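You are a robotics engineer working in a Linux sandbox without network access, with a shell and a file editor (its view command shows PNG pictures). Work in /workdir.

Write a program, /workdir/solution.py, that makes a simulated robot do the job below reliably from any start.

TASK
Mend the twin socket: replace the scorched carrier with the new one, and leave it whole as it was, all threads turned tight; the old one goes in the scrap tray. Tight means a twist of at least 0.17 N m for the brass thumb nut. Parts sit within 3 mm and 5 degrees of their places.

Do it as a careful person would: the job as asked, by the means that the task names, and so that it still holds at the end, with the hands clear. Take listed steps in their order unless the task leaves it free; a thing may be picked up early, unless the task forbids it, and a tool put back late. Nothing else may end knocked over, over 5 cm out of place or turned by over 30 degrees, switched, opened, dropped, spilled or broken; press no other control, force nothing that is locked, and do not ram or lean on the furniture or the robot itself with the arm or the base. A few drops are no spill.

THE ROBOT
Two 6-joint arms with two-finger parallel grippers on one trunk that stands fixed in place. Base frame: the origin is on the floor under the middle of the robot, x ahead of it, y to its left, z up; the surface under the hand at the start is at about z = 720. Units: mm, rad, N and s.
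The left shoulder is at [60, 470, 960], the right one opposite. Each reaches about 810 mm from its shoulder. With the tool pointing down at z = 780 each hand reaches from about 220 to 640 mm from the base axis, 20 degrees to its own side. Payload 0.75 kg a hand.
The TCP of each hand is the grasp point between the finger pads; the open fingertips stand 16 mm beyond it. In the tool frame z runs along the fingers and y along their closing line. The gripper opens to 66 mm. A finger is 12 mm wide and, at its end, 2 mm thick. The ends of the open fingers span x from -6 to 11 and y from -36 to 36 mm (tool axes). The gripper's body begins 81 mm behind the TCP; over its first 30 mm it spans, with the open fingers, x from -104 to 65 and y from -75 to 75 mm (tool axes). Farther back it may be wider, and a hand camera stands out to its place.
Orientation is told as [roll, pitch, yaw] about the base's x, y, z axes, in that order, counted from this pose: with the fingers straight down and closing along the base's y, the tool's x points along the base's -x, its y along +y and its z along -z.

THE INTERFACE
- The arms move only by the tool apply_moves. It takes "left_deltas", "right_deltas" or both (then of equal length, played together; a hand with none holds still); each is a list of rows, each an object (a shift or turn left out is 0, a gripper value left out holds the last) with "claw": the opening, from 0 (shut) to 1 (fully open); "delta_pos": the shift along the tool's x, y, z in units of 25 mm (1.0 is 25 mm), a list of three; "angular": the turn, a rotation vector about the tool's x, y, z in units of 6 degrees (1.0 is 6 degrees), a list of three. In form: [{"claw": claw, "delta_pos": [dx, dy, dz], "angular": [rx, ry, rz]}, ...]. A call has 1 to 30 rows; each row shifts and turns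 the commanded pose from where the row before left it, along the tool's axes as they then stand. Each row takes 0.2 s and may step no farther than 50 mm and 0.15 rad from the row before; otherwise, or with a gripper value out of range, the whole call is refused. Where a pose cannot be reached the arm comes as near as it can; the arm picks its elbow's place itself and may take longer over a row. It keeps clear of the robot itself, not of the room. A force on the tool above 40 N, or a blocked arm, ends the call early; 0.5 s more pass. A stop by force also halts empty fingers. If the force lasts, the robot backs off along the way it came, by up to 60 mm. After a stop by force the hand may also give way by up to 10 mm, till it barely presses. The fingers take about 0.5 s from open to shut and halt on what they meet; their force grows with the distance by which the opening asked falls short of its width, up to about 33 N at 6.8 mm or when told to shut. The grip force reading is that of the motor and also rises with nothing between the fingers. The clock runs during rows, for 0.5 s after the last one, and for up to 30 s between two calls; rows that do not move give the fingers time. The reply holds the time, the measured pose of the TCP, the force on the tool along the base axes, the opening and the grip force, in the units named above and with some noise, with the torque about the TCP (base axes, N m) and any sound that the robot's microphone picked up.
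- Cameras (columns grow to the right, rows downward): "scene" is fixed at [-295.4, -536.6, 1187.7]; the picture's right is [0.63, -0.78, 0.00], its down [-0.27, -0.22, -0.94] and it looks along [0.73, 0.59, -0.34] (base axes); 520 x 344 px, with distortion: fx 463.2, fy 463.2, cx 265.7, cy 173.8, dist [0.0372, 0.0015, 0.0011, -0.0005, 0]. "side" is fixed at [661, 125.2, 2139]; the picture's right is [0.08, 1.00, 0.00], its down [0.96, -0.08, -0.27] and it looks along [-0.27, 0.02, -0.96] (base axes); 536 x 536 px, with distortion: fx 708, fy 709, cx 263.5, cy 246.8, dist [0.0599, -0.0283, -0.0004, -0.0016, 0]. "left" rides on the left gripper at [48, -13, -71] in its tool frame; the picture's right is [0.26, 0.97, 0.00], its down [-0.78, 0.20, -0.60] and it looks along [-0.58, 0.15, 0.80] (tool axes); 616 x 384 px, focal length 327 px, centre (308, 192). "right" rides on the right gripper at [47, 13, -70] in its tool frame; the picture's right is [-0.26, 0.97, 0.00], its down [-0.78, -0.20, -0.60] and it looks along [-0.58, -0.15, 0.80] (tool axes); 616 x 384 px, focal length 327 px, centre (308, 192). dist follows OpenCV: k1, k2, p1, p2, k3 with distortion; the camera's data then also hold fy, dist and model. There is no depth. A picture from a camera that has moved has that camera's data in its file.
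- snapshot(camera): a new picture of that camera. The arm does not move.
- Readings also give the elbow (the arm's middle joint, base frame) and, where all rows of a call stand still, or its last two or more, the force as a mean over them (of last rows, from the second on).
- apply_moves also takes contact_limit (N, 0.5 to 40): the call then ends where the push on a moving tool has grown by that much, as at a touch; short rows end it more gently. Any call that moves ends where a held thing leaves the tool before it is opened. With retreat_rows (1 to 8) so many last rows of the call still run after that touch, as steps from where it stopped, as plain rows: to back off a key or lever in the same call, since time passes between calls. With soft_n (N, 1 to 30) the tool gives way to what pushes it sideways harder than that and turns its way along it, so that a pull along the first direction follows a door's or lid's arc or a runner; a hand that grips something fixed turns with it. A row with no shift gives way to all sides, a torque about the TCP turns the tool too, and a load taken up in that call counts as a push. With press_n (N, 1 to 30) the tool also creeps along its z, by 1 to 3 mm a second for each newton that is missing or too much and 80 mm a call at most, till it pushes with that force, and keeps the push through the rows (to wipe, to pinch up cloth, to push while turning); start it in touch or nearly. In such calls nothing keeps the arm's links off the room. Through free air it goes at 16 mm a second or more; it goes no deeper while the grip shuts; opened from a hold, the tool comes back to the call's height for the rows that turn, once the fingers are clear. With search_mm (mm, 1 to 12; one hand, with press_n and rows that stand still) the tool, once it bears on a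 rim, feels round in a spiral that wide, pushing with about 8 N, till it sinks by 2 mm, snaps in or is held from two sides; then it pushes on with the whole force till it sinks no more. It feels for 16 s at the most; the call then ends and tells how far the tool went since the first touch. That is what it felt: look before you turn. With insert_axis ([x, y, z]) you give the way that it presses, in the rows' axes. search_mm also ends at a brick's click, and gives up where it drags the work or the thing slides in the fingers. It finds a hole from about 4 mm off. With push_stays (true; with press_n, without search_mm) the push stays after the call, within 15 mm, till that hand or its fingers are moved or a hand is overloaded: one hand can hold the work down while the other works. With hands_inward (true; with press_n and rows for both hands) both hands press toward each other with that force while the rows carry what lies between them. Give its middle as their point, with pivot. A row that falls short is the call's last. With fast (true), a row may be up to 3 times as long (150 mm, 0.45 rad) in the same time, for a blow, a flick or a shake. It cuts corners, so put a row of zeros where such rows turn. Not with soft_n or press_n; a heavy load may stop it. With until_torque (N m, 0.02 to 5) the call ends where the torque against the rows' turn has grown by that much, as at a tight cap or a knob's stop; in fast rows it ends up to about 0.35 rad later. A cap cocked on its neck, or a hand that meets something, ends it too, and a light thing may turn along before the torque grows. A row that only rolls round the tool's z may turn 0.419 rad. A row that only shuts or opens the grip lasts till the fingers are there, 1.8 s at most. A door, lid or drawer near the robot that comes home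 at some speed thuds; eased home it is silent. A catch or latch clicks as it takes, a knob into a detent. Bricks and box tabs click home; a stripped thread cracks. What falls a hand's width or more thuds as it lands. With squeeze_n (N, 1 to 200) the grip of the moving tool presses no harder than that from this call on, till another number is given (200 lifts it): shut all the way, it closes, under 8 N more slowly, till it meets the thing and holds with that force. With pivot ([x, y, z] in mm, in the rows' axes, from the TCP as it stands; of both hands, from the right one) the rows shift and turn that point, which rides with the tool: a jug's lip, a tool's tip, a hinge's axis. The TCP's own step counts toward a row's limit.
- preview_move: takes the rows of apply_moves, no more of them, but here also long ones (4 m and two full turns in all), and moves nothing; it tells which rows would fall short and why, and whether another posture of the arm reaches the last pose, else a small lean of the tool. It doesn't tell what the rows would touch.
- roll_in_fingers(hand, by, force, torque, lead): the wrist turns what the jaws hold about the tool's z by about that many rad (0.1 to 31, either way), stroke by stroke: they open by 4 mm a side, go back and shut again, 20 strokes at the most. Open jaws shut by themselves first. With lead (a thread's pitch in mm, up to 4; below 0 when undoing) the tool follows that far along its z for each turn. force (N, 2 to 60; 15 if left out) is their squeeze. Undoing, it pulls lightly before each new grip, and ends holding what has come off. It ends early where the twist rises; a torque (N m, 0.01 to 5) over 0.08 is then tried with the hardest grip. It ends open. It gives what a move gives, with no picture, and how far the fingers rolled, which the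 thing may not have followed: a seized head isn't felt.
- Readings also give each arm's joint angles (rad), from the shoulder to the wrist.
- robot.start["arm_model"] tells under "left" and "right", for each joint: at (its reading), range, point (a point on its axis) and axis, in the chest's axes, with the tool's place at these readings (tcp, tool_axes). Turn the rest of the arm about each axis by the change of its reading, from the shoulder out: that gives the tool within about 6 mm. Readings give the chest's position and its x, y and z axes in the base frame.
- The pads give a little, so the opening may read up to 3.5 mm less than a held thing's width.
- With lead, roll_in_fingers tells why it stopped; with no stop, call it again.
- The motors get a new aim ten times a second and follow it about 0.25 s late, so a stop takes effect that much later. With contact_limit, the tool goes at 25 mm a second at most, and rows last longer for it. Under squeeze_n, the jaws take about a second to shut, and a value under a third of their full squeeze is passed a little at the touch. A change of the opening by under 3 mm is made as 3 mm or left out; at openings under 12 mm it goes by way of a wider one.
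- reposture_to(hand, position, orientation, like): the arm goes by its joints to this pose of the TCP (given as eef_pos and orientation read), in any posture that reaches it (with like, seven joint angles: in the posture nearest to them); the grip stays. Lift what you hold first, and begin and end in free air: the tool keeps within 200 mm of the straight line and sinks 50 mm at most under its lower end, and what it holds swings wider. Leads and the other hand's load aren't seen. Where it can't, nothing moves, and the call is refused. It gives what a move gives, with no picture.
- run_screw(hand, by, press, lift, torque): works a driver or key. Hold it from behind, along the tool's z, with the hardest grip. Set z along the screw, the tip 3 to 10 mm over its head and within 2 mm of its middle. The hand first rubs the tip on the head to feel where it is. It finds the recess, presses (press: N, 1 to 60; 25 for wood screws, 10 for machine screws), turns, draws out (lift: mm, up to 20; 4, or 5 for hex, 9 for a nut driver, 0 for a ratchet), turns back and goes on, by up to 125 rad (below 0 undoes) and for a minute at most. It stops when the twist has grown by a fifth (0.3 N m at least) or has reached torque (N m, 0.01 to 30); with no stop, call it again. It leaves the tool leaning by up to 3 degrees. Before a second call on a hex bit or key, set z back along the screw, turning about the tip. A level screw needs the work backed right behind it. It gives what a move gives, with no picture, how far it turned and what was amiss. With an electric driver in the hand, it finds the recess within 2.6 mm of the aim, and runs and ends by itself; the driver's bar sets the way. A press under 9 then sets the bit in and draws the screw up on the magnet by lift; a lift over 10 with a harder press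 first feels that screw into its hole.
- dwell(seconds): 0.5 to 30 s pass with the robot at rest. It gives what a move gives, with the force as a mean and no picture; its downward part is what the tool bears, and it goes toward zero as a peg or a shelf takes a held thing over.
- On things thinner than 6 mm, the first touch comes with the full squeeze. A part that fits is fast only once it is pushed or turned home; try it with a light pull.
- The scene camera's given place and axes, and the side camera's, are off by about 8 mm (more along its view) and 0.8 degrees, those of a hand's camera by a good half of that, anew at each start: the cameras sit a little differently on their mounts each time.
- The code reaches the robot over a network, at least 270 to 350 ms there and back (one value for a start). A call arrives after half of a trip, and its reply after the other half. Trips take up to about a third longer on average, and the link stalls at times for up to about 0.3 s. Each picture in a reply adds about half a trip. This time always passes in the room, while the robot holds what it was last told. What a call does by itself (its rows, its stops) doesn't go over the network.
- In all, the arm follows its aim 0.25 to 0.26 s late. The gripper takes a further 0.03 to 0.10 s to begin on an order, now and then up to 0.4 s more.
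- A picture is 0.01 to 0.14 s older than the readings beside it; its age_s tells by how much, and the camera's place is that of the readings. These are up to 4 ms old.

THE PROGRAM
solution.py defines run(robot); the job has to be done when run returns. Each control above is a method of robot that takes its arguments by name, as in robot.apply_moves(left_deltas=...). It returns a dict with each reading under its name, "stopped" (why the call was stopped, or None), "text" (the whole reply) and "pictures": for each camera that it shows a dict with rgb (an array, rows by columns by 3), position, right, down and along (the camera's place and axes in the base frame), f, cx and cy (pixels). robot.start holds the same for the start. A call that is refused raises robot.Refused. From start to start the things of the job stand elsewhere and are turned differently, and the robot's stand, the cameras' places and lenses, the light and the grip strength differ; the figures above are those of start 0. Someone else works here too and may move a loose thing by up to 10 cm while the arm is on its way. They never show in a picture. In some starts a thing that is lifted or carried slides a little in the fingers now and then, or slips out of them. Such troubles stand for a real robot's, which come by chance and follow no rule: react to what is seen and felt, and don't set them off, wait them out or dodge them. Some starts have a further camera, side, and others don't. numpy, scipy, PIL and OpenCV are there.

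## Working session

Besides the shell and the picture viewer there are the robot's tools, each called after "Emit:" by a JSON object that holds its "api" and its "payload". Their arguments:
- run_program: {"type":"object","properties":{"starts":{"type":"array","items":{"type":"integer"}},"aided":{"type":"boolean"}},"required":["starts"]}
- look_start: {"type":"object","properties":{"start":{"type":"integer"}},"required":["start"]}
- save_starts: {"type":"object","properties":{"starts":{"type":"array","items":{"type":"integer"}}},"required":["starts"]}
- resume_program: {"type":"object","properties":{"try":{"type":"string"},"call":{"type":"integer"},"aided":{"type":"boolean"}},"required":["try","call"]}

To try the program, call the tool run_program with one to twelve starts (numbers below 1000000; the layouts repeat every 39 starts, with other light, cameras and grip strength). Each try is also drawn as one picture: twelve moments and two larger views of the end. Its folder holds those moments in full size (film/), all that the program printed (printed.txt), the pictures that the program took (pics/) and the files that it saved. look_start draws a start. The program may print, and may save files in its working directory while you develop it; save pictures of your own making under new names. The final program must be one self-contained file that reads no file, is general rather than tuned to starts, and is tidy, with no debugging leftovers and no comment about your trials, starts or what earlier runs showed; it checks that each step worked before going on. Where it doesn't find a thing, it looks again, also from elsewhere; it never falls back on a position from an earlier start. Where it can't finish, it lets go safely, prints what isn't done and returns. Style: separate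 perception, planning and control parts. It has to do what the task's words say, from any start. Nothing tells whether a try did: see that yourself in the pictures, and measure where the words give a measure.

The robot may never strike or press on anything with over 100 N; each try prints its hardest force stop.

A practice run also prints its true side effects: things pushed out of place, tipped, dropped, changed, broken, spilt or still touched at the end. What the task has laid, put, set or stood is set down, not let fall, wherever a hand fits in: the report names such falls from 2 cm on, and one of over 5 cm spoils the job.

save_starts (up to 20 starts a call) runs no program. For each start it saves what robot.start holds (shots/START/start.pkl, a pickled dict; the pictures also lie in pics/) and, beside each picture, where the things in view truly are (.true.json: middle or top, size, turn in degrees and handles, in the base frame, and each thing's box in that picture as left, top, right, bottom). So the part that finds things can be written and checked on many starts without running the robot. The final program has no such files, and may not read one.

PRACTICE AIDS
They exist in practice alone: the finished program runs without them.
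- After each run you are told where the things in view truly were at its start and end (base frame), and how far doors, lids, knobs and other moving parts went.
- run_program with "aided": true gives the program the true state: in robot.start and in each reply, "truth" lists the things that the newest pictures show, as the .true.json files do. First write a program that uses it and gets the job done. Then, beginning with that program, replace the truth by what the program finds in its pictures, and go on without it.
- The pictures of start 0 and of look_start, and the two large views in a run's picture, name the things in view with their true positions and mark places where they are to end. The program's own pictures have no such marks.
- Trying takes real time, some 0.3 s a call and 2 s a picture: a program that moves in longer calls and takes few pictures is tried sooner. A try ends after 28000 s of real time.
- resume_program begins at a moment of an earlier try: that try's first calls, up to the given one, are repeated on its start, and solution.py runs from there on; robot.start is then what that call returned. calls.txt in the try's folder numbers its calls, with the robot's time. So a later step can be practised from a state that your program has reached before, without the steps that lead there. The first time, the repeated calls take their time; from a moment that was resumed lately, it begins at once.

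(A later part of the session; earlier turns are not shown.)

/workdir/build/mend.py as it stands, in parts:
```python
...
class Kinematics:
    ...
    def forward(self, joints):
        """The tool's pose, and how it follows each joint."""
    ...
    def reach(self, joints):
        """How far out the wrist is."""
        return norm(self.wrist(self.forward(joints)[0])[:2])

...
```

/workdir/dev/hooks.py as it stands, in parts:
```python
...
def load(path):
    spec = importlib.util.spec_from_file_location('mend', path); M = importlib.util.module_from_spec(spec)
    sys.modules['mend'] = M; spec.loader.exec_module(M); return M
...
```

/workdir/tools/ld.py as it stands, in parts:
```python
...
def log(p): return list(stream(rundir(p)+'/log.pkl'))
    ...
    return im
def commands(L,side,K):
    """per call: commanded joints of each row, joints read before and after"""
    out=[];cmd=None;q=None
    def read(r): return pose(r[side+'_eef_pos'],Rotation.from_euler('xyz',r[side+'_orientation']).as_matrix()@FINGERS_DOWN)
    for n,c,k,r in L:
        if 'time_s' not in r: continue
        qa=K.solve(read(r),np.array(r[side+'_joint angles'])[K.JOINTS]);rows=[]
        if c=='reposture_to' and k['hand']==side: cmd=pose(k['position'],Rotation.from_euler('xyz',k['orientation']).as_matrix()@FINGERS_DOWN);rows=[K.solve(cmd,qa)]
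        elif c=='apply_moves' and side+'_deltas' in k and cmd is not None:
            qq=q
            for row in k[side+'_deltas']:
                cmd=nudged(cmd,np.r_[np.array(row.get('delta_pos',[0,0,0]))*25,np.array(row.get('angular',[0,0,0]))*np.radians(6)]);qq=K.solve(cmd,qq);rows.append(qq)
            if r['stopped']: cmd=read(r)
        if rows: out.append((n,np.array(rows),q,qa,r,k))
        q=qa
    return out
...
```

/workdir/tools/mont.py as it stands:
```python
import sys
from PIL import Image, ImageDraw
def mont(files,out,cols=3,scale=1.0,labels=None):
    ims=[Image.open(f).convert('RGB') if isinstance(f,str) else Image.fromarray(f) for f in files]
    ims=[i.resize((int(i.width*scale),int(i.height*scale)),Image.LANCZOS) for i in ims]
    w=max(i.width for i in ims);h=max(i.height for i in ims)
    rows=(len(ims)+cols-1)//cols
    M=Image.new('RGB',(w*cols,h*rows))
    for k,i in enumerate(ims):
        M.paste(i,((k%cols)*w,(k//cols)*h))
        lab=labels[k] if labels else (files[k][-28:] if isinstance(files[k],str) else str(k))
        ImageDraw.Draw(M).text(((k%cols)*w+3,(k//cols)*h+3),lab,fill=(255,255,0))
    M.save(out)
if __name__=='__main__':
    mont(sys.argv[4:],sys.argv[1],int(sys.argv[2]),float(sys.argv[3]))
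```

```bash
cd /workdir; cat > tools/g.sh <<'P'
#!/bin/bash
# g.sh run regex [from to] : compact grep of a trace
awk -v a=${3:-0} -v b=${4:-99999} '$1>=a && $1<=b' /workdir/runs/$1*/trace.txt | grep -E "$2" | sed -E 's/ +/ /g; s/\[ /[/g; s/ \]/]/g; s/^ ?([0-9]+) [0-9.]+ /\1 /; s/-0\. /0 /g; s/\. / /g; s/\.\]/]/g' | cut -c1-${W:-220}
P
chmod +x tools/g.sh; tools/g.sh 021 'SEARCH|STEP|TROUBLE|STOP|SOUND' | sed 's/SEARCH //'
```

```text
233 === STEP 5 call 233 real 0 cpu 0
258 new carrier (2, 0) from [0.7 -1.4 10.2 -0.4 0.2 -0.1]
259 dip [1.8 0.8 4.6 0.1 -0.3 -0.1] -1.08 F [-6.3 4.3 5.9] Mz 0.03 w 41.2
260 stir [1.2 -0.7 1.7 -0.3 0.1 0.3] -1.08 F [-0.7 0.5 3.1] Mz 0.00 w 41.2 TRUE [406, 238, 752] y-93 t5 err TRUE [406, 236, 757] y-93 t0
261 lower [0.4 -1.6 1.4 -0.6 0.2 0.3] -1.08 F [0.8 0.3 13.3] Mz -0.05 w 41.2 TRUE [406, 237, 752] y-93 t5 err
272 new carrier (-2, 0) from [-2.1 -1.7 9.5 -0.8 -0.3 0.2]
273 dip [-1 0.6 5 -0.2 -0.6 0.1] -1.19 F [-4.6 2.7 6.4] Mz -0.02 w 41.2
274 stir [-0.8 -0.4 1.6 -0.1 -0.2 0.2] -1.20 F [4.2 -1.1 2.3] Mz -0.06 w 41.2 TRUE [405, 236, 752] y-93 t3 err TRUE [406, 236, 757] y-93 t0
275 lower [-1.4 -2.1 0.8 -0.5 -0.2 0.2] -1.20 F [-2.3 2.6 9.2] Mz -0.07 w 41.2 TRUE [406, 235, 751] y-93 t3 err
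279 new carrier (0, 2) from [-1.3 -0.3 10.5 -0.7 0.2 0.1]
280 dip [0.3 1.8 4.6 -0.1 -0.3 0.4] -1.11 F [-3.8 4 4.1] Mz 0.05 w 41.2
281 stir [-0.1 0.4 2.3 -0.2 0.1 0.1] -1.12 F [-0.4 -0.4 1.2] Mz 0.05 w 41.2 TRUE [406, 236, 752] y-93 t1 err TRUE [406, 236, 757] y-93 t0
283 lower [-0.2 0.6 -1.7 -0.2 0 0.2] -1.13 F [-2.8 4 5.5] Mz 0.04 w 41.2 TRUE [406, 236, 749] y-93 t1 err
292 new carrier (-1.5, -1.5) from [-1.6 -2 9.2 -0.3 0.1 0.3]
293 dip [-1 0.2 4.7 0.2 -0.3 0.2] -1.11 F [-6.3 3.7 5.8] Mz 0.00 w 41.2
294 stir [-1.5 -1.6 0.7 -0.2 0 0.1] -1.11 F [-0.7 1.6 1.1] Mz 0.06 w 41.2 TRUE [406, 235, 751] y-93 t0 err TRUE [406, 235, 757] y-93 t0
295 lower [-2.2 -2.7 -1.2 -0.5 0.2 0.2] -1.11 F [-0.3 -0.1 6.9] Mz -0.02 w 41.2 TRUE [406, 234, 749] y-93 t1 err
298 new carrier (0, 0) from [-1.5 -2.1 10.8 -0.4 0.4 0.1]
299 dip [-0.1 0.4 5 0.2 -0.2 0.1] -1.11 F [-5.5 3.2 5.6] Mz -0.02 w 41.2
300 stir [-0.7 -1.5 1.9 -0.3 0 -0] -1.11 F [-0.3 0.7 0.1] Mz 0.05 w 41.2 TRUE [407, 235, 751] y-93 t0 err TRUE [408, 235, 757] y-93 t0
302 lower [-1.1 -2.1 -0.9 -0.4 0.1 0.2] -1.11 F [-7.1 6.1 3.5] Mz 0.04 w 41.2 TRUE [407, 234, 749] y-93 t0 err
306 === STEP 6 call 306 real 139 cpu 5
329 contact bar (2, 0) from [1.5 -1.8 12.5 -0.5 -0.1 -0.2]
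330 dip [3.2 -0.1 8.4 0 -0.5 -0.2] 7 -1.30 F [-9.4 5.3 7.7] Mz 0.04 w 7.0
331 stir [1.4 -3.2 7.9 -0.5 0.1 -0.1] 7 -1.31 F [-3.6 2.1 2.1] Mz 0.05 w 7.0 TRUE [420, 235, 766] y-93 t2 err TRUE [412, 233, 757] y-92 t0
332 stir [1.3 -4.8 7.7 -0.8 0.2 0.1]] q7 -1.31 F [1.5 0.1 4.7] Mz 0.07 w 7.0 TRUE [422, 235, 766] y-92 t3 err TRUE [411, 233, 757] y-92 t0
339 contact bar (-2, 0) from [-2.8 -1.6 13.3 -0.9 0 -0]
340 dip [-1.8 -0.8 9.5 -0.6 -0.2 0.1] 7 -1.39 F [-8.3 5.7 7.2] Mz 0.04 w 7.0
341 stir [-2.3 -1.8 8 -0.4 0 0.2] 7 -1.39 F [-3.4 1.8 5.5] Mz 0.02 w 7.0 TRUE [423, 229, 766] y-92 t3 err TRUE [413, 232, 757] y-92 t0
342 stir [-1.6 -2.6 6.8 -0.4 -0.1 0.5] 7 -1.39 F [-2.3 1.7 2.9] Mz 0.06 w 7.0 TRUE [424, 230, 765] y-92 t5 err TRUE [414, 231, 757] y-92 t0
351 contact bar (0, 2) from [-0.2 0.6 13.1 0.1 0 0.2]
352 dip [0.3 1.7 9.3 0.3 -0.4 0.1] q7 -1.24 F [1.7 0.3 7.4] Mz -0.13 w 7.0
353 stir [-0.4 -2.4 7.5 -0.5 0 0.1] 7 -1.25 F [-1.9 2.2 1.6] Mz 0.06 w 7.0 TRUE [426, 230, 765] y-91 t1 err TRUE [416, 231, 757] y-92 t0
354 stir [0.1 -1.3 5.5 -0.1 -0.1 0.1] 7 -1.25 F [-3.3 2.5 0.5] Mz 0.09 w 7.0 TRUE [425, 230, 763] y-91 t1 err TRUE [417, 230, 757] y-91 t0
356 lower [-0.1 -3 0.2 -0.5 0 -0.1] q7 -1.26 F [0.4 1.5 7.2] Mz -0.04 w 7.0 TRUE [426, 230, 758] y-92 t1 err
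362 contact bar (-1.5, -1.5) from [-1.9 -2.5 13.2 -0.4 -0.1 -0.2]
363 dip [-0.5 -1.9 9.8 -0.1 -0.3 -0.4] q7 -1.24 F [0.2 0.7 7.3] Mz -0.11 w 7.0
364 stir [-1.1 -2.8 6.5 -0.1 -0.2 0.3]] q7 -1.23 F [1.2 0.3 0.8] Mz 0.03 w 7.0 TRUE [429, 228, 764] y-91 t0 err TRUE [420, 229, 757] y-91 t0
365 stir [-0.7 -3.1 3.9 0 -0.2 -0.1] 7 -1.24 F [-3.8 1.2 0.4] Mz 0.11 w 7.0 TRUE [429, 229, 761] y-91 t0 err TRUE [421, 228, 757] y-91 t0
367 lower [-0.7 -4.9 0.8 -0.3 -0.1 -0.1] -1.25 F [-0.1 0 7.6] Mz -0.10 w 7.0 TRUE [431, 229, 758] y-91 t0 err
371 contact bar (0, 0) from [-0.6 -1.9 14 -0.3 0.2 0.2]
372 dip [0.8 0.4 7.3 0.4 -0.2 -0.1] -1.25 F [-3.6 1.8 3.6] Mz -0.11 w 7.0
373 stir [0.7 -2 4.2 0 -0.1 0.2] 7 -1.25 F [-4.8 3 0.4] Mz 0.04 w 7.0 TRUE [432, 229, 762] y-91 t0 err TRUE [424, 228, 757] y-91 t0
375 lower [0.1 -4.6 0.7 -0.6 0 0.2] 7 -1.26 F [-1.9 0.9 9.1] Mz 0.00 w 7.0 TRUE [434, 228, 758] y-91 t0 err
379 === STEP 7 call 379 real 308 cpu 11
410 contact bar (0, -2) from [-0.5 -3.1 13 -0.2 0.5 -0.2]
411 dip [0.7 -2.1 10 0.1 0.2 -0.2] 7 2.14 F [-1 1 8.1] Mz -0.07 w 7.0
412 stir [1.1 -3 8.9 -0.2 0.2 0.2] q7 2.15 F [5.6 -2.5 5.7] Mz 0.02 w 7.0 TRUE [418, 230, 766] y-91 t2 err TRUE [427, 227, 757] y-91 t0
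413 stir [1 -1.7 6.9 0.1 0 0] 7 2.15 F [-5.4 4.5 7.6] Mz -0.03 w 7.0 TRUE [417, 230, 765] y-91 t5 err TRUE [426, 227, 757] y-91 t0
420 contact bar (0, 0) from [-0.6 -0.5 12.7 0.6 -0.2 -0.2]
421 dip [1 1.4 7 1.1 -0.6 -0.1] q7 2.06 F [3.2 -2.5 3.5] Mz 0.01 w 7.0
422 stir [-1.9 -5.1 5.1 -0.4 0.3 0.2] q7 2.06 F [-2.3 2.1 1.4] Mz 0.01 w 7.0 TRUE [423, 225, 763] y-91 t1 err TRUE [432, 225, 757] y-91 t0
424 lower [-2.4 -6 0.4 -0.8 0.5 0.4] 7 2.06 F [5.7 -1.6 15.4] Mz -0.09 w 7.0 TRUE [423, 225, 758] y-91 t0 err
428 === STEP 8 call 428 real 420 cpu 16
480 === STEP 9 call 480 real 502 cpu 19
504 cover (2, 0) from [1.1 -1.4 57.8 -0.4 0.4 -0.1]
505 dip [2 0.8 48.9 0.4 -0.1 -0.1] -1.01 F [-5.5 3.7 1.1] Mz -0.05 w 57.4
518 lower [-0.4 -1.4 0.4 0 0.4 0.1] -1.02 F [1.5 -1.2 8.9] Mz -0.01 w 57.4 TRUE [432, 226, 761] y-91 t1 err
523 cover (-2, 0) from [-3.2 -1.3 57.8 -0.2 0.4 0.4]
524 dip [-3 0.9 50.7 0.5 0.1 0.4] -1.01 F [-3.8 2.2 2.2] Mz -0.05 w 57.4
532 lower [-4.7 -1.4 23.9 -0.2 0.6 0.6] -1.01 F [-6.3 2.4 10.7] Mz 0.11 w 57.4 TRUE [432, 221, 784] y-91 t1 err
534 lower2 [-5.1 -5.2 23.5 -1 1 0.2] -1.02 F [0.1 0.6 10] Mz -0.03 w 57.4 TRUE [436, 221, 784] y-91 t0 err
540 cover (0, 2) from [-1.2 0 58 -0.8 0.8 -0]
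541 dip [-1.1 1.4 51.4 -0.3 0.5 -0] -1.03 F [-0.5 1.1 2.3] Mz -0.01 w 57.4
553 lower [-2 -0.1 9.5 -0.8 0.8 0.1] -1.04 F [-2.5 3.5 14.3] Mz 0.12 w 57.4 TRUE [431, 224, 770] y-91 t0 err
556 lower2 [-0.3 3.7 0.2 -0.1 0.4 -0.1] -1.04 F [-1 0.1 6.8] Mz -0.03 w 57.4 TRUE [428, 226, 761] y-91 t1 err
563 cover (-1.5, -1.5) from [-2.8 -2.9 57 -0.5 0.7 0]
564 dip [-3.1 -1.3 51.1 -0.1 0.7 0.1] -1.04 F [2.1 -0.6 4.3] Mz -0.05 w 57.4
572 lower [-6.1 -3.4 23.7 -0.9 1.4 0.2] -1.05 F [-3.4 -0.2 11.9] Mz -0.05 w 57.4 TRUE [430, 221, 784] y-91 t0 err
576 lower2 [-2.4 2.2 9.6 0.3 0.3 0.1] -1.05 F [-3.2 2.3 10.9] Mz 0.01 w 57.4 TRUE [425, 224, 770] y-91 t1 err
586 cover (0, 0) from [-2.1 -2 59.5 -1.1 1.2 0.1]
587 dip [-1.7 0.2 53.1 -0.5 1 0.2] -1.05 F [-0.9 1.4 2.5] Mz -0.03 w 57.4
588 stir [1.8 7.5 44.9 0.9 -0.5 -0.3] -1.04 F [-6.3 3.2 1.6] Mz 0.00 w 57.4 TRUE [419, 227, 805] y-92 t2 err TRUE [426, 225, 757] y-91 t0
594 lower [-0.4 6.1 24.3 0.3 0 -0.3] -1.05 F [-0.2 0.6 9.9] Mz 0.03 w 57.4 TRUE [420, 225, 784] y-92 t1 err
596 lower2 [-2 0.8 23.1 -0.6 0.8 0.1] q7 -1.05 F [0 1 7.2] Mz 0.05 w 57.4 TRUE [425, 224, 783] y-92 t0 err
605 cover (0, 0) from [-1.5 -2 56.5 -0.6 0.7 -0.1]
606 dip [-1.3 1.3 48.2 0.5 0.4 -0.1] -1.07 F [-4.9 3.3 1.9] Mz 0.02 w 57.4
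613 lower [-4 -1.4 24.1 -0.2 1.1 0.2] -1.08 F [-8.7 4.7 6.5] Mz 0.09 w 57.4 TRUE [427, 222, 784] y-92 t1 err
618 lower2 [-3.8 -2.5 10 -0.2 0.7 -0.1] -1.08 F [-4.9 5.2 14.9] Mz -0.04 w 57.4 TRUE [428, 222, 770] y-92 t1 err
626 cover (0, 0) from [-1.8 -1.4 58 -0.7 1.1 -0.1]
627 dip [-1.9 0.5 51.6 -0.1 1 -0.2] -1.09 F [-0.1 0.1 3.3] Mz -0.01 w 57.4
628 stir [0.8 4.5 45.3 0.7 -0.1 -0.2] -1.08 F [-5.2 3.9 1.3] Mz 0.11 w 57.4 TRUE [422, 225, 805] y-92 t2 err TRUE [427, 223, 757] y-92 t0
635 lower [-2.3 1.8 24 0.1 0.6 -0.1] -1.09 F [-0.8 0.2 11.5] Mz -0.01 w 57.4 TRUE [424, 222, 784] y-92 t1 err
640 lower2 [-2.2 0.4 9.8 -0.3 0.8 -0.2] -1.10 F [-1.9 2.9 16.3] Mz -0.02 w 57.4 TRUE [426, 222, 770] y-92 t1 err
641 !!! TROUBLE the cover did not go in
652 cover (2, 0) from [0.1 -0.8 58.5 0.2 0.9 0.3]
653 dip [-1 1.6 51.7 1 1 0.3] -1.11 F [0.5 -0.8 3.7] Mz -0.05 w 57.4
654 stir [0.5 -2.7 48.8 -0.2 0.4 0] -1.10 F [1.5 -0.6 1.8] Mz 0.06 w 57.4 TRUE [427, 224, 809] y-92 t1 err TRUE [425, 223, 757] y-92 t0
661 lower [-0.6 -2 23.5 0 0.7 0.2] -1.12 F [-1.4 0.2 10.4] Mz 0.02 w 57.4 TRUE [426, 223, 784] y-92 t1 err
668 lower2 [-0.9 -1.8 0.2 -0.2 0.6 -0.1] -1.13 F [-5.6 2.7 7.7] Mz 0.05 w 57.4 TRUE [426, 223, 760] y-92 t1 err
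677 cover (-2, 0) from [-4.1 -0.9 58.2 0 0.6 0.2]
678 dip [-4.5 1.1 51.4 0.7 0.5 0.3] -1.11 F [-3.6 2.5 1.6] Mz 0.02 w 57.4
686 lower [-6.2 0 24.1 0.4 0.9 0.4] -1.13 F [-2.9 2 10.4] Mz 0.02 w 57.4 TRUE [426, 219, 784] y-92 t1 err
688 lower2 [-3.2 -4.6 23.3 -0.4 0.7 0.7] -1.12 F [1.4 0.7 14.9] Mz -0.04 w 57.4 TRUE [430, 221, 784] y-91 t0 err
697 cover (0, 2) from [-1.1 1.5 58.5 -0.1 0.7 -0.1]
698 dip [-1.5 3.3 52.7 0.5 0.6 -0.2] -1.14 F [-1.1 0.9 2.7] Mz 0.05 w 57.4
699 stir [-0.9 3.7 49.1 0.4 0 0.1] -1.13 F [-3.2 2.3 0.2] Mz 0.04 w 57.4 TRUE [423, 223, 809] y-92 t1 err TRUE [427, 223, 757] y-93 t0
707 lower [-3.9 1 23.9 -0.4 0.7 0.2] -1.14 F [-1.5 0.8 11.4] Mz -0.05 w 57.4 TRUE [425, 221, 784] y-92 t0 err
712 lower2 [-2 3.2 9.9 -0.2 0.4 0.2] .15 F [-12.6 7.8 10.2] Mz 0.09 w 57.4 TRUE [423, 222, 770] y-92 t1 err
722 cover (-1.5, -1.5) from [-3.8 -2.2 58.3 -0.4 0.9 0.1]
723 dip [-3.7 0.5 50.9 0.5 0.7 0.3] -1.15 F [-4.3 3 1.6] Mz 0.09 w 57.4
731 lower [-6.7 -0.4 23.8 0.1 1.5 0.1] -1.18 F [-2 1.5 8.8] Mz -0.13 w 57.4 TRUE [424, 218, 784] y-93 t1 err
736 lower2 [-3.5 1.3 9.8 0.2 0.7 0.2] -1.17 F [-7.8 6.6 12.1] Mz 0.02 w 57.4 TRUE [422, 221, 770] y-93 t1 err
746 cover (0, 0) from [-2 -0.1 58.4 -0.2 0.6 -0.2]
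747 dip [-2.3 2.1 53 0.6 0.6 -0.2] -1.16 F [-2.2 1.5 0.7] Mz 0.03 w 57.4
748 stir [-1.6 1.1 50.4 0.2 0.2 0] -1.16 F [0.9 -0.7 0.2] Mz 0.10 w 57.4 TRUE [421, 221, 811] y-93 t1 err TRUE [422, 221, 757] y-93 t0
756 lower [-4.9 0.8 23.8 0 0.9 0.3] .18 F [-11.1 6 7.9] Mz 0.03 w 57.4 TRUE [420, 218, 784] y-93 t1 err
761 lower2 [-3.3 1.3 9.9 -0.1 0.9 0.3] -1.19 F [-4.7 5.9 11.6] Mz -0.02 w 57.4 TRUE [420, 220, 770] y-93 t1 err
771 cover (0, 0) from [-0.9 -1.2 58.5 -0.6 0.9 0.3]
772 dip [-1.3 0.6 53.2 0 0.9 0.4] -1.18 F [2.2 -0.2 3.5] Mz 0.00 w 57.4
773 stir [0.8 5.1 47.1 0.8 0 -0] -1.18 F [2.2 -0.1 0.7] Mz 0.06 w 57.4 TRUE [415, 223, 807] y-93 t2 err TRUE [420, 221, 757] y-93 t0
780 lower [-1.8 4.9 24.2 0.6 0.3 -0.1] 20 F [-10.2 5.2 7.7] Mz -0.03 w 57.4 TRUE [415, 220, 784] y-93 t1 err
787 lower2 [-2.5 5.4 0.8 0.6 0.5 -0] -1.22 F [-8.9 5.4 5.5] Mz 0.04 w 57.4 TRUE [414, 219, 761] y-93 t1 err
791 === STEP 10 call 791 real 1179 cpu 29
833 thumb nut (2, 0) from [0.6 -0.4 12.6 0.2 0.3 -0.1]
834 dip [0.7 1 9.5 0.6 0 -0] -0.10 F [-7.1 7.7 6.7] Mz -0.03 w 22.5
835 stir [-2.3 -0.4 9.3 0.4 0.7 -0] -0.10 F [2.1 -1.6 5.8] Mz -0.01 w 22.5 TRUE [413, 157, 800] y65 t1 err TRUE [415, 220, 757] y-93 t0
836 stir [-3.2 -1.1 9.5 0.2 0.8 -0.1] -0.10 F [-0.3 1.7 4.4] Mz -0.06 w 22.5 TRUE [414, 157, 801] y64 t1 err TRUE [415, 220, 757] y-93 t0
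841 thumb nut (-2, 0) from [-3.3 1.8 12.3 0.2 1 -0]
842 dip [-2.8 3.2 9.3 0.5 0.8 0.1] -0.09 F [-1.7 1.4 9.1] Mz 0.02 w 22.5
843 stir [-1.3 3.7 8.8 0.5 0.2 -0.1] -0.09 F [-2.9 2.3 6.4] Mz -0.04 w 22.6 TRUE [409, 155, 800] y65 t1 err TRUE [415, 220, 757] y-93 t0
844 stir [-1.9 2.9 8.9 0.5 0.4 0] -0.09 F [-5.4 5.6 6.7] Mz 0.02 w 22.6 TRUE [410, 155, 800] y65 t1 err TRUE [415, 220, 757] y-93 t0
858 thumb nut (0, 2) from [0 1.9 12.5 0.3 0.7 0.2]
859 dip [0.5 3.9 9.4 0.7 0.4 0.3] -0.09 F [-5.1 4.5 8.3] Mz 0.02 w 22.6
860 stir [0 2.8 9.2 0.6 0.4 -0.1] -0.10 F [7.9 -6.2 9.4] Mz 0.02 w 22.6 TRUE [409, 157, 800] y65 t1 err TRUE [415, 220, 757] y-93 t0
861 stir [-0.5 3.7 8.9 0.5 0.3 -0.2] -0.10 F [-4.9 5.4 3.8] Mz 0.04 w 22.6 TRUE [409, 156, 800] y65 t1 err TRUE [415, 220, 757] y-93 t0
875 thumb nut (-1.5, -1.5) from [-2.9 1.3 12.5 0.7 0 -0.1]
876 dip [-2.6 3.6 9.6 1.1 -0.4 -0.1] -0.11 F [-7 7.2 6.3] Mz 0.01 w 22.6
877 stir [-6.5 0.7 9.4 0.6 0.5 0] -0.10 F [-5.1 6.1 2.5] Mz -0.06 w 22.6 TRUE [415, 153, 800] y65 t1 err TRUE [415, 220, 757] y-93 t0
878 stir [-8.2 1.4 9 0.4 0.7 -0.1] -0.10 F [3.8 -3.7 1.9] Mz -0.02 w 22.6 TRUE [415, 151, 800] y65 t1 err TRUE [415, 220, 757] y-93 t0
892 thumb nut (0, 0) from [-0.5 1.7 13.1 0.6 -0.7 -0.1]
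893 dip [-0.2 3.4 9.8 0.9 -0.9 0] -0.10 F [-5.2 4.7 5.8] Mz 0.01 w 22.6
894 stir [-7.4 2.6 9.4 0.6 0.6 -0.1] -0.10 F [-3.9 2.7 0.4] Mz -0.02 w 22.6 TRUE [414, 151, 800] y65 t1 err TRUE [415, 220, 757] y-93 t0
895 stir [-9 1.5 10.2 0.6 0.8 -0.1] -0.10 F [-3.5 4.1 -0.7] Mz 0.01 w 22.6 TRUE [416, 151, 801] y65 t1 err TRUE [415, 220, 757] y-93 t0
916 thumb nut (0, 0) from [-2.5 2.2 13.7 1.1 0 -0.1]
917 dip [-1.4 3.6 10 1.5 -0.6 0.1] -0.11 F [-3.2 4.6 8.2] Mz -0.05 w 22.6
918 stir [-7.9 1 9.5 0.4 0.7 -0.1] -0.10 F [-2.6 2.2 1.5] Mz 0.03 w 22.6 TRUE [416, 152, 800] y64 t1 err TRUE [415, 220, 757] y-93 t0
919 stir [-9.3 0.9 10.7 0.4 0.8 -0.2] -0.10 F [-6.9 6.6 0.5] Mz 0.02 w 22.6 TRUE [417, 151, 802] y64 t1 err TRUE [415, 220, 757] y-93 t0
933 thumb nut (0, 0) from [-1.3 1.6 12 0.6 -0.1 -0.1]
934 dip [-1.8 2.5 9.3 0.9 -0.6 -0.1] -0.11 F [2.6 -0.9 12.3] Mz -0.05 w 22.6
935 stir [-9.5 1.5 9.3 0.4 0.9 -0.1] q7 -0.10 F [1 0.5 1.2] Mz 0.04 w 22.6 TRUE [417, 151, 801] y65 t1 err TRUE [415, 220, 757] y-93 t0
936 stir [-11.9 1.1 11.1 0.3 1.2 -0.1] -0.10 F [-3.3 4.3 0.7] Mz 0.02 w 22.6 TRUE [419, 149, 802] y65 t1 err TRUE [415, 220, 757] y-93 t0
937 !!! TROUBLE the thumb nut did not go in
952 thumb nut (2, 0) from [-0.2 0.9 14.1 0.7 -0.3 -0.2]
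953 dip [0.9 3.2 9.9 1 -1 -0.1] -0.10 F [-7.1 8.1 6.6] Mz 0.02 w 22.6
954 stir [-5.2 0.3 9.6 0.5 0.5 -0.2] -0.10 F [-2.9 4.4 0.8] Mz 0.03 w 22.6 TRUE [414, 154, 800] y64 t1 err TRUE [415, 220, 757] y-93 t0
955 stir [-6.5 0.2 10 0.5 0.6 -0.3] -0.10 F [-4.9 2.6 0.9] Mz 0.08 w 22.6 TRUE [415, 154, 801] y64 t1 err TRUE [415, 220, 757] y-93 t0
962 thumb nut (-2, 0) from [-2.9 3.1 12.6 0.4 0.1 -0.1]
963 dip [-1.7 5.3 9.9 0.7 -0.4 -0.3] -0.10 F [-8.4 7.9 6.8] Mz 0.03 w 22.6
964 stir [-4.9 4 8.3 0.4 0 -0.3] -0.10 F [-0.1 0.4 1.5] Mz 0.01 w 22.6 TRUE [411, 152, 799] y64 t1 err TRUE [418, 221, 757] y-91 t0
965 stir [-5.9 3.8 8.1 0.4 -0.2 -0.4] .10 F [-10.8 8.7 0.6] Mz 0.04 w 22.6 TRUE [412, 152, 799] y64 t1 err TRUE [419, 221, 757] y-91 t0
979 thumb nut (0, 2) from [0.5 3.9 12.8 0.4 -0.1 0.1]
980 dip [1.9 5.8 9.8 0.6 -0.9 0.1] -0.07 F [-9.6 9.4 6.8] Mz 0.06 w 22.5
981 stir [-4.2 3.2 9.7 0.4 0.3 -0.1] -0.07 F [-5.8 6.8 1.4] Mz -0.05 w 22.6 TRUE [417, 154, 800] y66 t1 err TRUE [419, 221, 757] y-91 t0
982 stir [-6.3 3.3 9.8 0.5 0.5 -0.3] -0.08 F [-3.1 2.5 0.1] Mz 0.05 w 22.5 TRUE [419, 152, 801] y66 t1 err TRUE [419, 221, 757] y-91 t0
996 thumb nut (-1.5, -1.5) from [-2.7 1.4 12.2 0.8 -0.2 -0.1]
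997 dip [0.2 2.8 10 1.2 -1.1 -0.4] -0.09 F [-9.6 7.2 7.6] Mz -0.01 w 22.5
998 stir [-7 2.5 8.8 0.5 0.3 -0.3] -0.08 F [2.2 -1.2 2.5] Mz -0.01 w 22.5 TRUE [420, 152, 800] y66 t1 err TRUE [419, 221, 757] y-91 t0
999 stir [-7.9 2.2 8.4 0.4 0.2 -0.3] -0.08 F [-3 1.9 1.5] Mz -0.03 w 22.5 TRUE [421, 152, 799] y66 t1 err TRUE [418, 222, 757] y-91 t0
1012 thumb nut (0, 0) from [-0.8 0.5 12.5 0.8 -0.1 -0.2]
1013 dip [0.9 1.5 9.2 0.9 -0.7 -0.4] -0.09 F [-0.3 1.2 10.3] Mz -0.01 w 22.5
1014 stir [-3.6 0.9 9.5 0.3 0.2 -0.2] -0.08 F [-2.3 4.4 3] Mz -0.03 w 22.5 TRUE [419, 157, 800] y66 t1 err TRUE [418, 222, 757] y-91 t0
1015 stir [-5.1 1.4 9.3 0.3 0.4 -0.2] -0.08 F [-3 3.3 1.2] Mz -0.07 w 22.5 TRUE [420, 155, 800] y66 t1 err TRUE [418, 222, 757] y-91 t0
1035 thumb nut (0, 0) from [0.5 2.2 11.5 0.6 -0.7 -0.1]
1036 dip [2.3 3.6 9.4 0.9 -1.5 -0.3] -0.09 F [-9.3 10 7.3] Mz 0.04 w 22.5
1037 stir [-6 2.1 9.2 0.3 0.6 -0.4] -0.08 F [-0.2 1.9 0.5] Mz 0.03 w 22.5 TRUE [419, 154, 800] y66 t3 err TRUE [418, 222, 757] y-91 t0
1038 stir [-6.3 1.9 9.1 0.4 0.6 -0.4] -0.08 F [4.8 -3.8 1.9] Mz 0.01 w 22.5 TRUE [420, 154, 800] y66 t3 err TRUE [418, 222, 757] y-91 t0
1052 thumb nut (0, 0) from [-1 1.5 13 0.5 0.2 -0.1]
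1053 dip [0.6 3.2 9.6 0.7 -0.3 -0.3] -0.09 F [-2.6 3.1 6.3] Mz 0.01 w 22.5
1054 stir [-4.1 0.4 9.4 0.2 0.5 -0.3] -0.08 F [5.6 -3.3 4.1] Mz 0.00 w 22.5 TRUE [419, 156, 800] y66 t1 err TRUE [418, 222, 757] y-91 t0
1055 stir [-4 2.5 9.5 0.3 0.3 -0.4] -0.08 F [0 -0.1 1.2] Mz 0.03 w 22.5 TRUE [417, 155, 801] y66 t1 err TRUE [418, 222, 757] y-91 t0
1056 !!! TROUBLE the thumb nut did not go in
1071 thumb nut (2, 0) from [0.7 -0.1 12.6 0.6 -0.3 -0.4]
1072 dip [2.4 2 9.8 0.9 -0.8 -0.8] -0.10 F [-8.4 7.1 6.3] Mz -0.01 w 22.5
1073 stir [-3.5 1.2 9.7 0.4 0.5 -0.6] -0.09 F [0.3 -0.6 3.3] Mz -0.02 w 22.5 TRUE [418, 156, 800] y66 t1 err TRUE [418, 222, 757] y-91 t0
1074 stir [-3 2 9.7 0.4 0.2 -0.5] -0.08 F [-2.8 4.4 1.4] Mz 0.00 w 22.5 TRUE [417, 156, 801] y66 t1 err TRUE [418, 222, 757] y-91 t0
1094 thumb nut (-2, 0) from [-3.8 3.9 14 0.5 -0.1 -0.4]
1095 dip [-1.2 8 6.7 0.7 -1 -0.8] -0.08 F [-2.5 4.2 2.8] Mz 0.00 w 22.6
1096 stir [-6.6 4.9 6.3 0.3 0.5 -0.6] -0.07 F [-5 3.9 1.3] Mz 0.02 w 22.5 TRUE [418, 152, 797] y66 t1 err TRUE [418, 222, 757] y-91 t0
1097 stir [-7.1 4.9 6.2 0.1 0.5 -0.6] -0.07 F [-1 1.1 1.1] Mz 0.03 w 22.5 TRUE [418, 151, 797] y66 t1 err TRUE [418, 222, 757] y-92 t0
1111 thumb nut (0, 2) from [1.6 3.4 12.9 0.2 -0.7 -0.4]
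1112 dip [3.2 5.9 10 0.3 -1.2 -0.9] -0.09 F [-7.5 7.6 5.6] Mz 0.02 w 22.5
1113 stir [-4.3 5.2 9.1 0.2 0.5 -0.7] -0.08 F [-1.6 0.5 1.9] Mz -0.04 w 22.5 TRUE [415, 154, 800] y66 t1 err TRUE [418, 222, 757] y-91 t0
1114 stir [-4.9 4.4 8.7 0.2 0.4 -0.8] -0.08 F [-6.1 4.6 0.7] Mz 0.02 w 22.5 TRUE [416, 154, 800] y66 t1 err TRUE [421, 223, 757] y-90 t0
1128 thumb nut (-1.5, -1.5) from [-4.4 2.4 14.1 0.6 -0.3 -0.4]
1129 dip [-2.4 5.9 9.7 0.7 -1 -0.7] -0.07 F [-0.7 1 8.1] Mz -0.06 w 22.5
1130 stir [-8.3 3.4 9.6 0.2 0.5 -0.8] -0.07 F [-3 2.2 1.5] Mz -0.03 w 22.5 TRUE [424, 152, 800] y67 t1 err TRUE [421, 223, 757] y-90 t0
1131 stir [-8.8 3.5 9.9 0.3 0.4 -0.7] -0.07 F [-6.7 6.4 1.1] Mz 0.01 w 22.5 TRUE [424, 152, 801] y67 t1 err TRUE [421, 223, 757] y-90 t0
1145 thumb nut (0, 0) from [-0.4 1.5 10.3 0.3 0.1 -0.3]
1146 dip [0.8 2.7 9.5 0.5 -0.4 -0.6] -0.07 F [-8.8 10.1 8.2] Mz 0.03 w 22.5
1147 stir [-3 2 9.5 0.3 0.2 -0.7] -0.07 F [-1.7 1.5 4.5] Mz -0.05 w 22.5 TRUE [421, 157, 800] y67 t1 err TRUE [421, 223, 757] y-90 t0
1148 stir [-4 2.6 9.4 0.3 0.2 -0.7] -0.07 F [-3.9 3.8 3.6] Mz -0.03 w 22.5 TRUE [421, 156, 800] y67 t1 err TRUE [420, 224, 757] y-90 t0
1168 thumb nut (0, 0) from [-2.2 2.3 12.8 0.2 0.3 -0.3]
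1169 dip [-0.4 5.1 9.6 0.3 -0.3 -0.6] -0.07 F [-2.6 4.5 7.4] Mz 0.04 w 22.5
1170 stir [-4.6 2.8 9.5 0.2 0.5 -0.8] -0.08 F [1 -1.6 4.7] Mz -0.04 w 22.5 TRUE [421, 156, 800] y67 t1 err TRUE [420, 224, 757] y-90 t0
1171 stir [-6.5 3.3 9 0.2 0.8 -0.8] -0.08 F [-0.1 0.1 0.9] Mz -0.08 w 22.5 TRUE [421, 155, 800] y67 t1 err TRUE [421, 224, 757] y-90 t0
1191 thumb nut (0, 0) from [-0.3 1.4 13.1 0.4 -0.4 -0.4]
1192 dip [0.8 3.9 9.7 0.6 -1.1 -0.8] -0.08 F [-9.9 8.2 6.2] Mz 0.11 w 22.5
1193 stir [-6.8 3.3 9.3 0.2 0.8 -0.6] -0.07 F [3.1 -2.3 1.8] Mz 0.01 w 22.5 TRUE [423, 155, 800] y67 t1 err TRUE [420, 224, 757] y-90 t0
1194 stir [-7 2.5 9.5 0.2 0.8 -0.6] -0.07 F [0.2 -0.6 1.4] Mz 0.01 w 22.5 TRUE [423, 156, 800] y67 t1 err TRUE [420, 224, 757] y-90 t0
1195 !!! TROUBLE the thumb nut did not go in
1210 thumb nut (2, 0) from [1.2 0.4 12.7 -0.1 -0.2 -0.4]
1211 dip [2.2 2 9.8 0.1 -0.8 -0.8] -0.07 F [-8.3 7.8 5.8] Mz 0.01 w 22.5
1212 stir [-4.3 0.8 9.6 0.1 0.7 -0.8] q7 -0.08 F [0.6 0.7 3.6] Mz -0.04 w 22.5 TRUE [422, 158, 800] y67 t1 err TRUE [420, 224, 757] y-90 t0
1213 stir [-4.7 1.4 9.8 0.3 0.5 -0.7] -0.08 F [-2.6 2.2 2.1] Mz 0.03 w 22.5 TRUE [422, 158, 800] y67 t1 err TRUE [420, 224, 757] y-90 t0
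1233 thumb nut (-2, 0) from [-2.9 3.4 11.8 0.1 0 -0.4]
1234 dip [-2.3 5.2 9.4 0.2 -0.3 -0.8] -0.07 F [-2 4.4 8.2] Mz 0.02 w 22.5
1235 stir [-4.1 4.5 6.2 0.1 0.1 -1] -0.07 F [2.5 -1.1 1.3] Mz -0.01 w 22.6 TRUE [420, 156, 797] y67 t1 err TRUE [423, 226, 757] y-89 t0
1236 stir [-5.1 4 5.3 0.1 0.2 -0.9] -0.07 F [-1.9 1.4 2.8] Mz -0.07 w 22.5 TRUE [421, 156, 796] y67 t1 err TRUE [420, 227, 757] y-90 t0
1237 lower [-6.8 5.9 5.3 0.2 0.7 -1.4] -0.08 F [6.2 -4 8.9] Mz 0.01 w 22.6 TRUE [421, 153, 796] y66 t1 err 
1241 lower2 [-6.4 8.1 -3.5 0.3 0.4 -1.7] -0.09 F [-0.8 -1.4 -3.7] Mz 0.02 w 22.6 TRUE [419, 152, 788] y66 t3 err 
1255 thumb nut (0, 2) from [1.6 3.8 11.3 0 -0.4 -0.5]
1256 dip [1.6 5.7 9.3 0 -0.5 -1] -0.09 F [3.6 -2 12.3] Mz 0.02 w 22.6
1257 stir [-2.1 2.1 9.3 0 0.4 -0.8] -0.10 F [-4 4.7 4.1] Mz -0.04 w 22.6 TRUE [417, 162, 800] y66 t2 err TRUE [418, 227, 757] y-91 t0
1258 stir [-4.5 4.8 9.3 0.1 0.8 -1] -0.10 F [-1.9 -0.2 2.3] Mz -0.08 w 22.6 TRUE [417, 158, 800] y66 t1 err TRUE [418, 227, 757] y-91 t0
1272 thumb nut (-1.5, -1.5) from [-5.1 1.5 13.6 0.5 0.3 -0.4]
1273 dip [-3.1 3.5 9.9 0.6 -0.5 -0.9] -0.10 F [-1.6 2.8 9.1] Mz 0.00 w 22.6
1274 stir [-6.2 3.7 9.8 0.1 0.2 -1] -0.09 F [-5.1 3.8 2.1] Mz -0.01 w 22.6 TRUE [418, 158, 800] y66 t2 err TRUE [418, 227, 757] y-91 t0
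1275 stir [-7 2.3 8.9 0.1 0.5 -1] -0.10 F [2.4 -2.1 2.2] Mz 0.04 w 22.6 TRUE [420, 158, 799] y66 t2 err TRUE [417, 227, 757] y-91 t0
1295 thumb nut (0, 0) from [-1.2 1.4 13.2 0.2 -0.3 -0.6]
1296 dip [0 3.1 9.6 0.2 -0.8 -1.3] -0.11 F [-3.7 3.8 6.5] Mz 0.07 w 22.6
1297 stir [-6.9 1.9 9.3 0 0.9 -1.1] -0.11 F [1.1 -1.4 2.3] Mz -0.01 w 22.6 TRUE [418, 160, 800] y65 t1 err TRUE [416, 228, 757] y-92 t0
1298 stir [-7.6 3.2 9.1 0.1 0.8 -1.1] -0.11 F [0.6 -1.1 0.9] Mz 0.02 w 22.6 TRUE [418, 159, 800] y65 t1 err TRUE [415, 229, 757] y-92 t0
1312 thumb nut (0, 0) from [-1.3 1.5 11.2 0.5 0.5 -0.6]
1313 dip [-0.9 2.7 9.7 0.6 0.3 -1.2] -0.13 F [-1.3 3.8 11.4] Mz -0.01 w 22.6
1314 stir [-1.2 2.7 8.9 -0.1 0.3 -1] -0.11 F [-4 4.6 5.3] Mz -0.08 w 22.6 TRUE [412, 165, 800] y65 t2 err TRUE [415, 229, 757] y-92 t0
1315 stir [-1.7 2.2 8.6 0.1 0.3 -1] -0.12 F [-2.4 4.3 6.9] Mz 0.00 w 22.6 TRUE [413, 165, 800] y65 t1 err TRUE [415, 229, 757] y-92 t0
1329 thumb nut (0, 0) from [-3.2 1 13.3 0.2 0.9 -0.6]
1330 dip [-1.7 3.3 9.3 0.2 0.4 -1.5] -0.13 F [-2.2 2.3 7.2] Mz -0.03 w 22.6
1331 stir [-2.5 1.6 8.5 -0.1 0.7 -1.1] -0.12 F [2.7 -2.2 5.3] Mz -0.04 w 22.6 TRUE [413, 165, 800] y65 t2 err TRUE [415, 229, 757] y-92 t0
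1332 stir [-1.6 1.4 8.3 0.1 0.5 -1.1] -0.12 F [-1.2 0.2 5.7] Mz -0.03 w 22.6 TRUE [413, 165, 800] y65 t1 err TRUE [415, 229, 757] y-92 t0
1333 !!! TROUBLE the thumb nut did not go in
1348 thumb nut (2, 0) from [2.9 0.5 9.6 0 0.5 -0.7]
1349 dip [3.2 1.2 9.3 0.1 0.4 -1.5] -0.13 F [-4.4 4.9 9.6] Mz -0.03 w 22.6
1350 stir [10.1 1.1 -0.1 0.2 -1.3 -0.9] -0.12 F [-0.5 0.8 2.1] Mz 0.03 w 22.6 TRUE [405, 174, 794] y63 t22 err TRUE [417, 227, 757] y-91 t0
1351 lower [9.2 1.4 -1.5 0.2 -1.1 -1.6] q7 -0.13 F [1.3 0.8 7.9] Mz 0.02 w 22.6 TRUE [405, 174, 792] y63 t23 err
1360 thumb nut (-2, 0) from [-3.3 1.6 10.5 -0.1 1 -0.1]
1361 dip [-2.4 2.3 8.1 0 0.9 -0.9] -0.07 F [10.5 -8 12.1] Mz -0.02 w 22.6
1362 stir [7.7 2.1 -2.6 0.1 -1.7 -1.3] -0.07 F [-0.7 2.7 5.1] Mz -0.05 w 22.6 TRUE [408, 172, 796] y61 t46 err TRUE [418, 226, 757] y-91 t0
1363 lower [8 2.2 -2.7 0.1 -1.4 -1.7] -0.08 F [4.8 -2.5 2.2] Mz 0.06 w 22.6 TRUE [408, 172, 796] y61 t46 err
1377 thumb nut (0, 2) from [1.3 2.7 10.3 0.2 0.7 -1]
1378 dip [4.8 4.4 -0.3 0.4 -0.1 -1.9] -0.07 F [-2.6 1.5 4.6] Mz 0.05 w 22.6
1379 lower [5.1 4.5 -2.6 0.2 0 -2.3] -0.08 F [3.2 -1.5 11.2] Mz 0.05 w 22.6 TRUE [408, 169, 796] y57 t57 err
1393 thumb nut (-1.5, -1.5) from [-2.9 1.2 10.2 -0.5 0.6 -1]
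1394 dip [0.1 2.4 3.4 -0.3 -0.3 -1.9] -0.07 F [-8 8 6.1] Mz -0.01 w 22.6
1396 lower [1.9 2.4 -2.5 -0.3 -0.3 -2.9] -0.08 F [-9.3 11.4 6.2] Mz -0.08 w 20.2 TRUE [411, 168, 802] y45 t84 err
1410 thumb nut (0, 0) from [0.5 0.4 10.8 0.4 0.7 -0.8]
1411 dip [4.7 2.1 0.4 0.5 -0.4 -1.6] -0.07 F [-2 2.5 2.8] Mz 0.06 w 20.2
1412 lower [5.3 3.5 -2.5 0.6 -0.2 -2.4] -0.08 F [4.7 -2.4 9] Mz 0.02 w 20.2 TRUE [408, 170, 802] y45 t84 err
1416 !!! TROUBLE the thumb nut does not show in its seat
```

```bash
cd /workdir; cat > /tmp/b.py <<'P'
exec(open('/workdir/tools/ld.py').read())
job=pickle.load(open('runs/021_start12/ck10.pkl','rb'))[0];K=job.arms[0].kinematics
print(job.arms[0].lag.learned*1e3)
L=log('021_start12');C=commands(L,'left',K)
for n,rows,q,qa,r,k in C:
    if 876<=n<=935 and q is not None:
        i=-2 if len(rows)==4 else -1
        print(n,len(rows),'ask',((rows[i]-q)*1e3)[[0,1,2,4]],'last',((rows[-1]-q)*1e3)[[0,1,2,4]],'moved',((qa-q)*1e3)[[0,1,2,4]],'lag',((rows[-1]-qa)*1e3)[[0,1,2,4]])
print(K.forward(qa)[1][:3].round(0), qa, K.reach(qa))
P
python3 /tmp/b.py | sed -E 's/ +/ /g' | head -52
```

```text
[[-3.1 9.2 -5.6 0.6 1.1 0. ]
 [-0.4 6. -8.5 -0.1 -0.9 0. ]]Traceback (most recent call last):
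  File "/tmp/b.py", line 9, in <module>
    print(K.forward(qa)[1][:3].round(0), qa, K.reach(qa))
                    ^^
NameError: name 'qa' is not defined
```

```bash
cd /workdir; sed -i 's/^def commands(L,side,K):/def commands(L,side,K,cmd=None):/; s/    out=\[\];cmd=None;q=None/    out=[];q=None/; s/rows=\[\]$/rows=[];q=qa if q is None else q/' tools/ld.py
sed -i "s/C=commands(L,'left',K)/C=commands(L,'left',K,pickle.load(open('runs\/021_start12\/ck05.pkl','rb'))[0].arms[0].command)/" /tmp/b.py; python3 /tmp/b.py | sed -E 's/ +/ /g; s/\[ /[/g' | (head -44; tail -3)
```

```text
[[-3.1 9.2 -5.6 0.6 1.1 0. ]
 [-0.4 6. -8.5 -0.1 -0.9 0. ]]
876 5 ask [-1.8 23. -17.9 0.9] last [-1.8 23. -17.9 0.9] moved [1.4 7.6 -2.3 1.5] lag [-3.2 15.5 -15.6 -0.6]
877 29 ask [-0.8 8.5 -17.9 -10.8] last [-0.8 8.5 -17.9 -10.8] moved [-1. 3.1 -5.6 -12.5] lag [0.2 5.4 -12.3 1.7]
878 29 ask [0.2 5.7 -17.9 1.3] last [0.2 5.7 -17.9 1.3] moved [2.7 2. -2.3 -4.9] lag [-2.5 3.7 -15.6 6.1]
879 2 ask [-1.8 -36.9 -25.7 12.5] last [-1.8 -36.9 -25.7 12.5] moved [1. -5.3 -3.2 10.8] lag [-2.8 -31.6 -22.4 1.8]
881 2 ask [-7.4 -52.5 33. -33.4] last [-7.4 -52.5 33. -33.4] moved [-1.6 -23.7 43.3 -25. ] lag [-5.9 -28.8 -10.3 -8.4]
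882 4 ask [-1.8 10.4 -25.9 0.4] last [-1.8 -7.8 -20.3 0.4] moved [0.5 3. -2.1 1.9] lag [-2.2 -10.9 -18.2 -1.5]
883 4 ask [-9.4 -10.9 -24.9 0.4] last [-6.2 -10.9 -18.9 0.4] moved [-2.3 0. -0.6 -0.6] lag [-3.8 -11. -18.3 1. ]
884 4 ask [-1.8 -10.9 -17.5 0.4] last [-1.8 -10.9 -17.5 0.4] moved [0.2 -0.5 0.1 4.3] lag [-2. -10.4 -17.6 -3.9]
885 4 ask [-1.8 -10.9 -17.5 -7.6] last [-1.8 -10.9 -17.5 -4.9] moved [-0.4 0.9 -3.3 0.1] lag [-1.4 -11.8 -14.3 -5. ]
886 4 ask [-1.8 -11. -17.5 0.4] last [-1.8 -11. -17.5 0.4] moved [0.6 -0.9 -0.5 3.7] lag [-2.3 -10.1 -17.1 -3.3]
888 4 ask [-6.1 10.9 -26.1 0.4] last [-2.9 -7.3 -20.5 0.4] moved [-0.3 7.6 -10.1 5.6] lag [-2.6 -14.9 -10.4 -5.2]
889 4 ask [-1.8 -11.1 -9.9 0.4] last [-1.8 -11.1 -15.4 0.4] moved [0.5 -0.9 1.1 -0.6] lag [-2.2 -10.2 -16.6 0.9]
890 4 ask [-1.8 -11.1 -9.6 0.4] last [-1.8 -11.1 -15.8 0.4] moved [-0.5 0.4 -0.7 4.3] lag [-1.3 -11.4 -15.1 -3.9]
891 4 ask [-1.8 -11.1 -17.5 0.4] last [-1.8 -11.1 -17.5 0.4] moved [0. -0.4 -0.5 1.8] lag [-1.8 -10.7 -17. -1.5]
892 4 ask [-1.8 -11.1 -17.5 0.4] last [-1.8 -11.1 -17.5 0.4] moved [0. -0.5 -0.9 5.5] lag [-1.8 -10.5 -16.7 -5.1]
893 5 ask [-1.8 23.2 -17.5 0.4] last [-1.8 23.2 -17.5 0.4] moved [1.3 7.8 -1.3 -1.2] lag [-3. 15.4 -16.3 1.6]
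894 29 ask [-2.5 3.1 -17.5 -25.9] last [-2.5 3.1 -17.5 -25.9] moved [1.8 3.8 -6.1 -26.1] lag [-4.2 -0.7 -11.5 0.2]
895 29 ask [-4.2 0. -17.5 -0.7] last [-4.2 0. -17.5 -0.7] moved [-2. 2.4 -7.5 3.2] lag [-2.2 -2.3 -10. -4. ]
896 2 ask [-1.8 -34.6 -19.4 9.9] last [-1.8 -34.6 -19.4 9.9] moved [0.6 -4.1 -3.9 15.3] lag [-2.4 -30.5 -15.5 -5.4]
898 2 ask [-2.9 -49.9 31.6 -34.2] last [-2.9 -49.9 31.6 -34.2] moved [0.3 -15.5 31.6 -19.5] lag [-3.2 -34.4 -0.1 -14.7]
899 4 ask [-1.8 -12. -5.8 -0.5] last [-1.8 -12. -13.2 -0.5] moved [0.3 -0.5 0.1 8.9] lag [-2.1 -11.4 -13.3 -9.4]
900 4 ask [-9. -12. -3.5 -13.9] last [-5.8 -12. -12.4 -10.3] moved [-1.7 0.7 -1.5 -4.6] lag [-4.1 -12.7 -10.9 -5.6]
901 4 ask [-1.8 -12. -2.8 -0.5] last [-1.8 -12. -14. -0.5] moved [0.3 -1. -1. 6.6] lag [-2.1 -11. -13. -7.1]
902 4 ask [-1.8 -12. 3.4 -18.8] last [-1.8 -12. -9.5 -12.8] moved [0.8 0.6 -1.2 -0.4] lag [-2.5 -12.6 -8.3 -12.3]
903 4 ask [-10.3 10. -15.8 -0.5] last [-5.7 -9.3 -15.8 -0.5] moved [-1.3 8.3 -1.7 3.9] lag [-4.4 -17.6 -14.1 -4.4]
905 2 ask [-2.1 -44.8 8.9 -31.3] last [-2.1 -44.8 8.9 -31.3] moved [-0.3 -9.6 10. -22.4] lag [-1.9 -35.2 -1.1 -8.9]
906 4 ask [-8.4 -33.5 -4.3 -0.9] last [-5.2 -14.3 -11.6 -0.9] moved [-1.5 -1.2 0.1 2.5] lag [-3.7 -13.1 -11.8 -3.4]
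907 4 ask [-1.8 -11.9 -4.1 -0.9] last [-1.8 -11.9 -13.8 -0.9] moved [0.4 -0.8 0.2 5.5] lag [-2.2 -11.2 -14. -6.4]
908 4 ask [-1.8 9.9 -25.2 -0.9] last [-1.8 -9.3 -17.8 -0.9] moved [-0.4 7.9 -8.5 5. ] lag [-1.3 -17.2 -9.3 -5.9]
909 4 ask [-1.8 -35.4 -2.1 -0.9] last [-1.8 -15.5 -12.9 -0.9] moved [0.8 -1. 0.3 3.7] lag [-2.6 -14.4 -13.1 -4.6]
910 4 ask [-8.4 -12. -15.8 -0.9] last [-4. -12. -15.8 -0.9] moved [-1.9 -0.4 -2.9 4.9] lag [-2.1 -11.6 -12.8 -5.8]
912 4 ask [-1.8 -12.1 -15.8 -0.9] last [-1.8 -12.1 -15.8 -0.9] moved [-0.3 -0.3 -4.2 8.6] lag [-1.4 -11.8 -11.6 -9.5]
913 4 ask [-1.8 -38.5 10.9 -34.8] last [-1.8 -19.2 3.6 -30.9] moved [0.8 -1.8 12.9 -25.4] lag [-2.6 -17.4 -9.4 -5.5]
914 4 ask [-1.8 -36.5 -3.3 -0.9] last [-1.8 -14.8 -13.1 -0.9] moved [0.1 -0.3 -4.6 11.7] lag [-1.8 -14.5 -8.5 -12.6]
915 4 ask [-1.8 -12. -15.8 -0.9] last [-1.8 -12. -15.8 -0.9] moved [-0.9 -0.8 -4.3 8.3] lag [-0.8 -11.2 -11.4 -9.1]
916 4 ask [-6.5 -12. 5.6 -24.1] last [-3.3 -12. -6.5 -17.7] moved [-0.7 0.5 1.7 -8.3] lag [-2.6 -12.5 -8.3 -9.5]
917 5 ask [-1.8 23.2 -15.8 -0.9] last [-1.8 23.2 -15.8 -0.9] moved [-0.1 10.1 -3.8 5.3] lag [-1.7 13.1 -11.9 -6.2]
918 29 ask [1.9 3.2 -15.8 -22. ] last [1.9 3.2 -15.8 -22. ] moved [4.1 4.9 -7.9 -21.9] lag [-2.2 -1.7 -7.8 -0.1]
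919 29 ask [-2.2 -0.8 -15.8 -1.3] last [-2.2 -0.8 -15.8 -1.3] moved [0.2 0.8 -6.3 3.5] lag [-2.4 -1.6 -9.5 -4.7]
920 2 ask [-1.8 -35.8 -17.3 8.7] last [-1.8 -35.8 -17.3 8.7] moved [-0.2 0.3 -7.3 16.6] lag [-1.5 -36.1 -10. -7.9]
922 2 ask [-1.6 -53.2 33.4 -29.5] last [-1.6 -53.2 33.4 -29.5] moved [-0.6 -13.4 28.2 -13.5] lag [-1. -39.8 5.2 -16. ]
923 4 ask [-7.8 -39.2 1.1 -1.7] last [-4.6 -18.2 -8.1 -1.7] moved [0.8 -2.5 2.5 2.7] lag [-5.4 -15.7 -10.6 -4.4]
```

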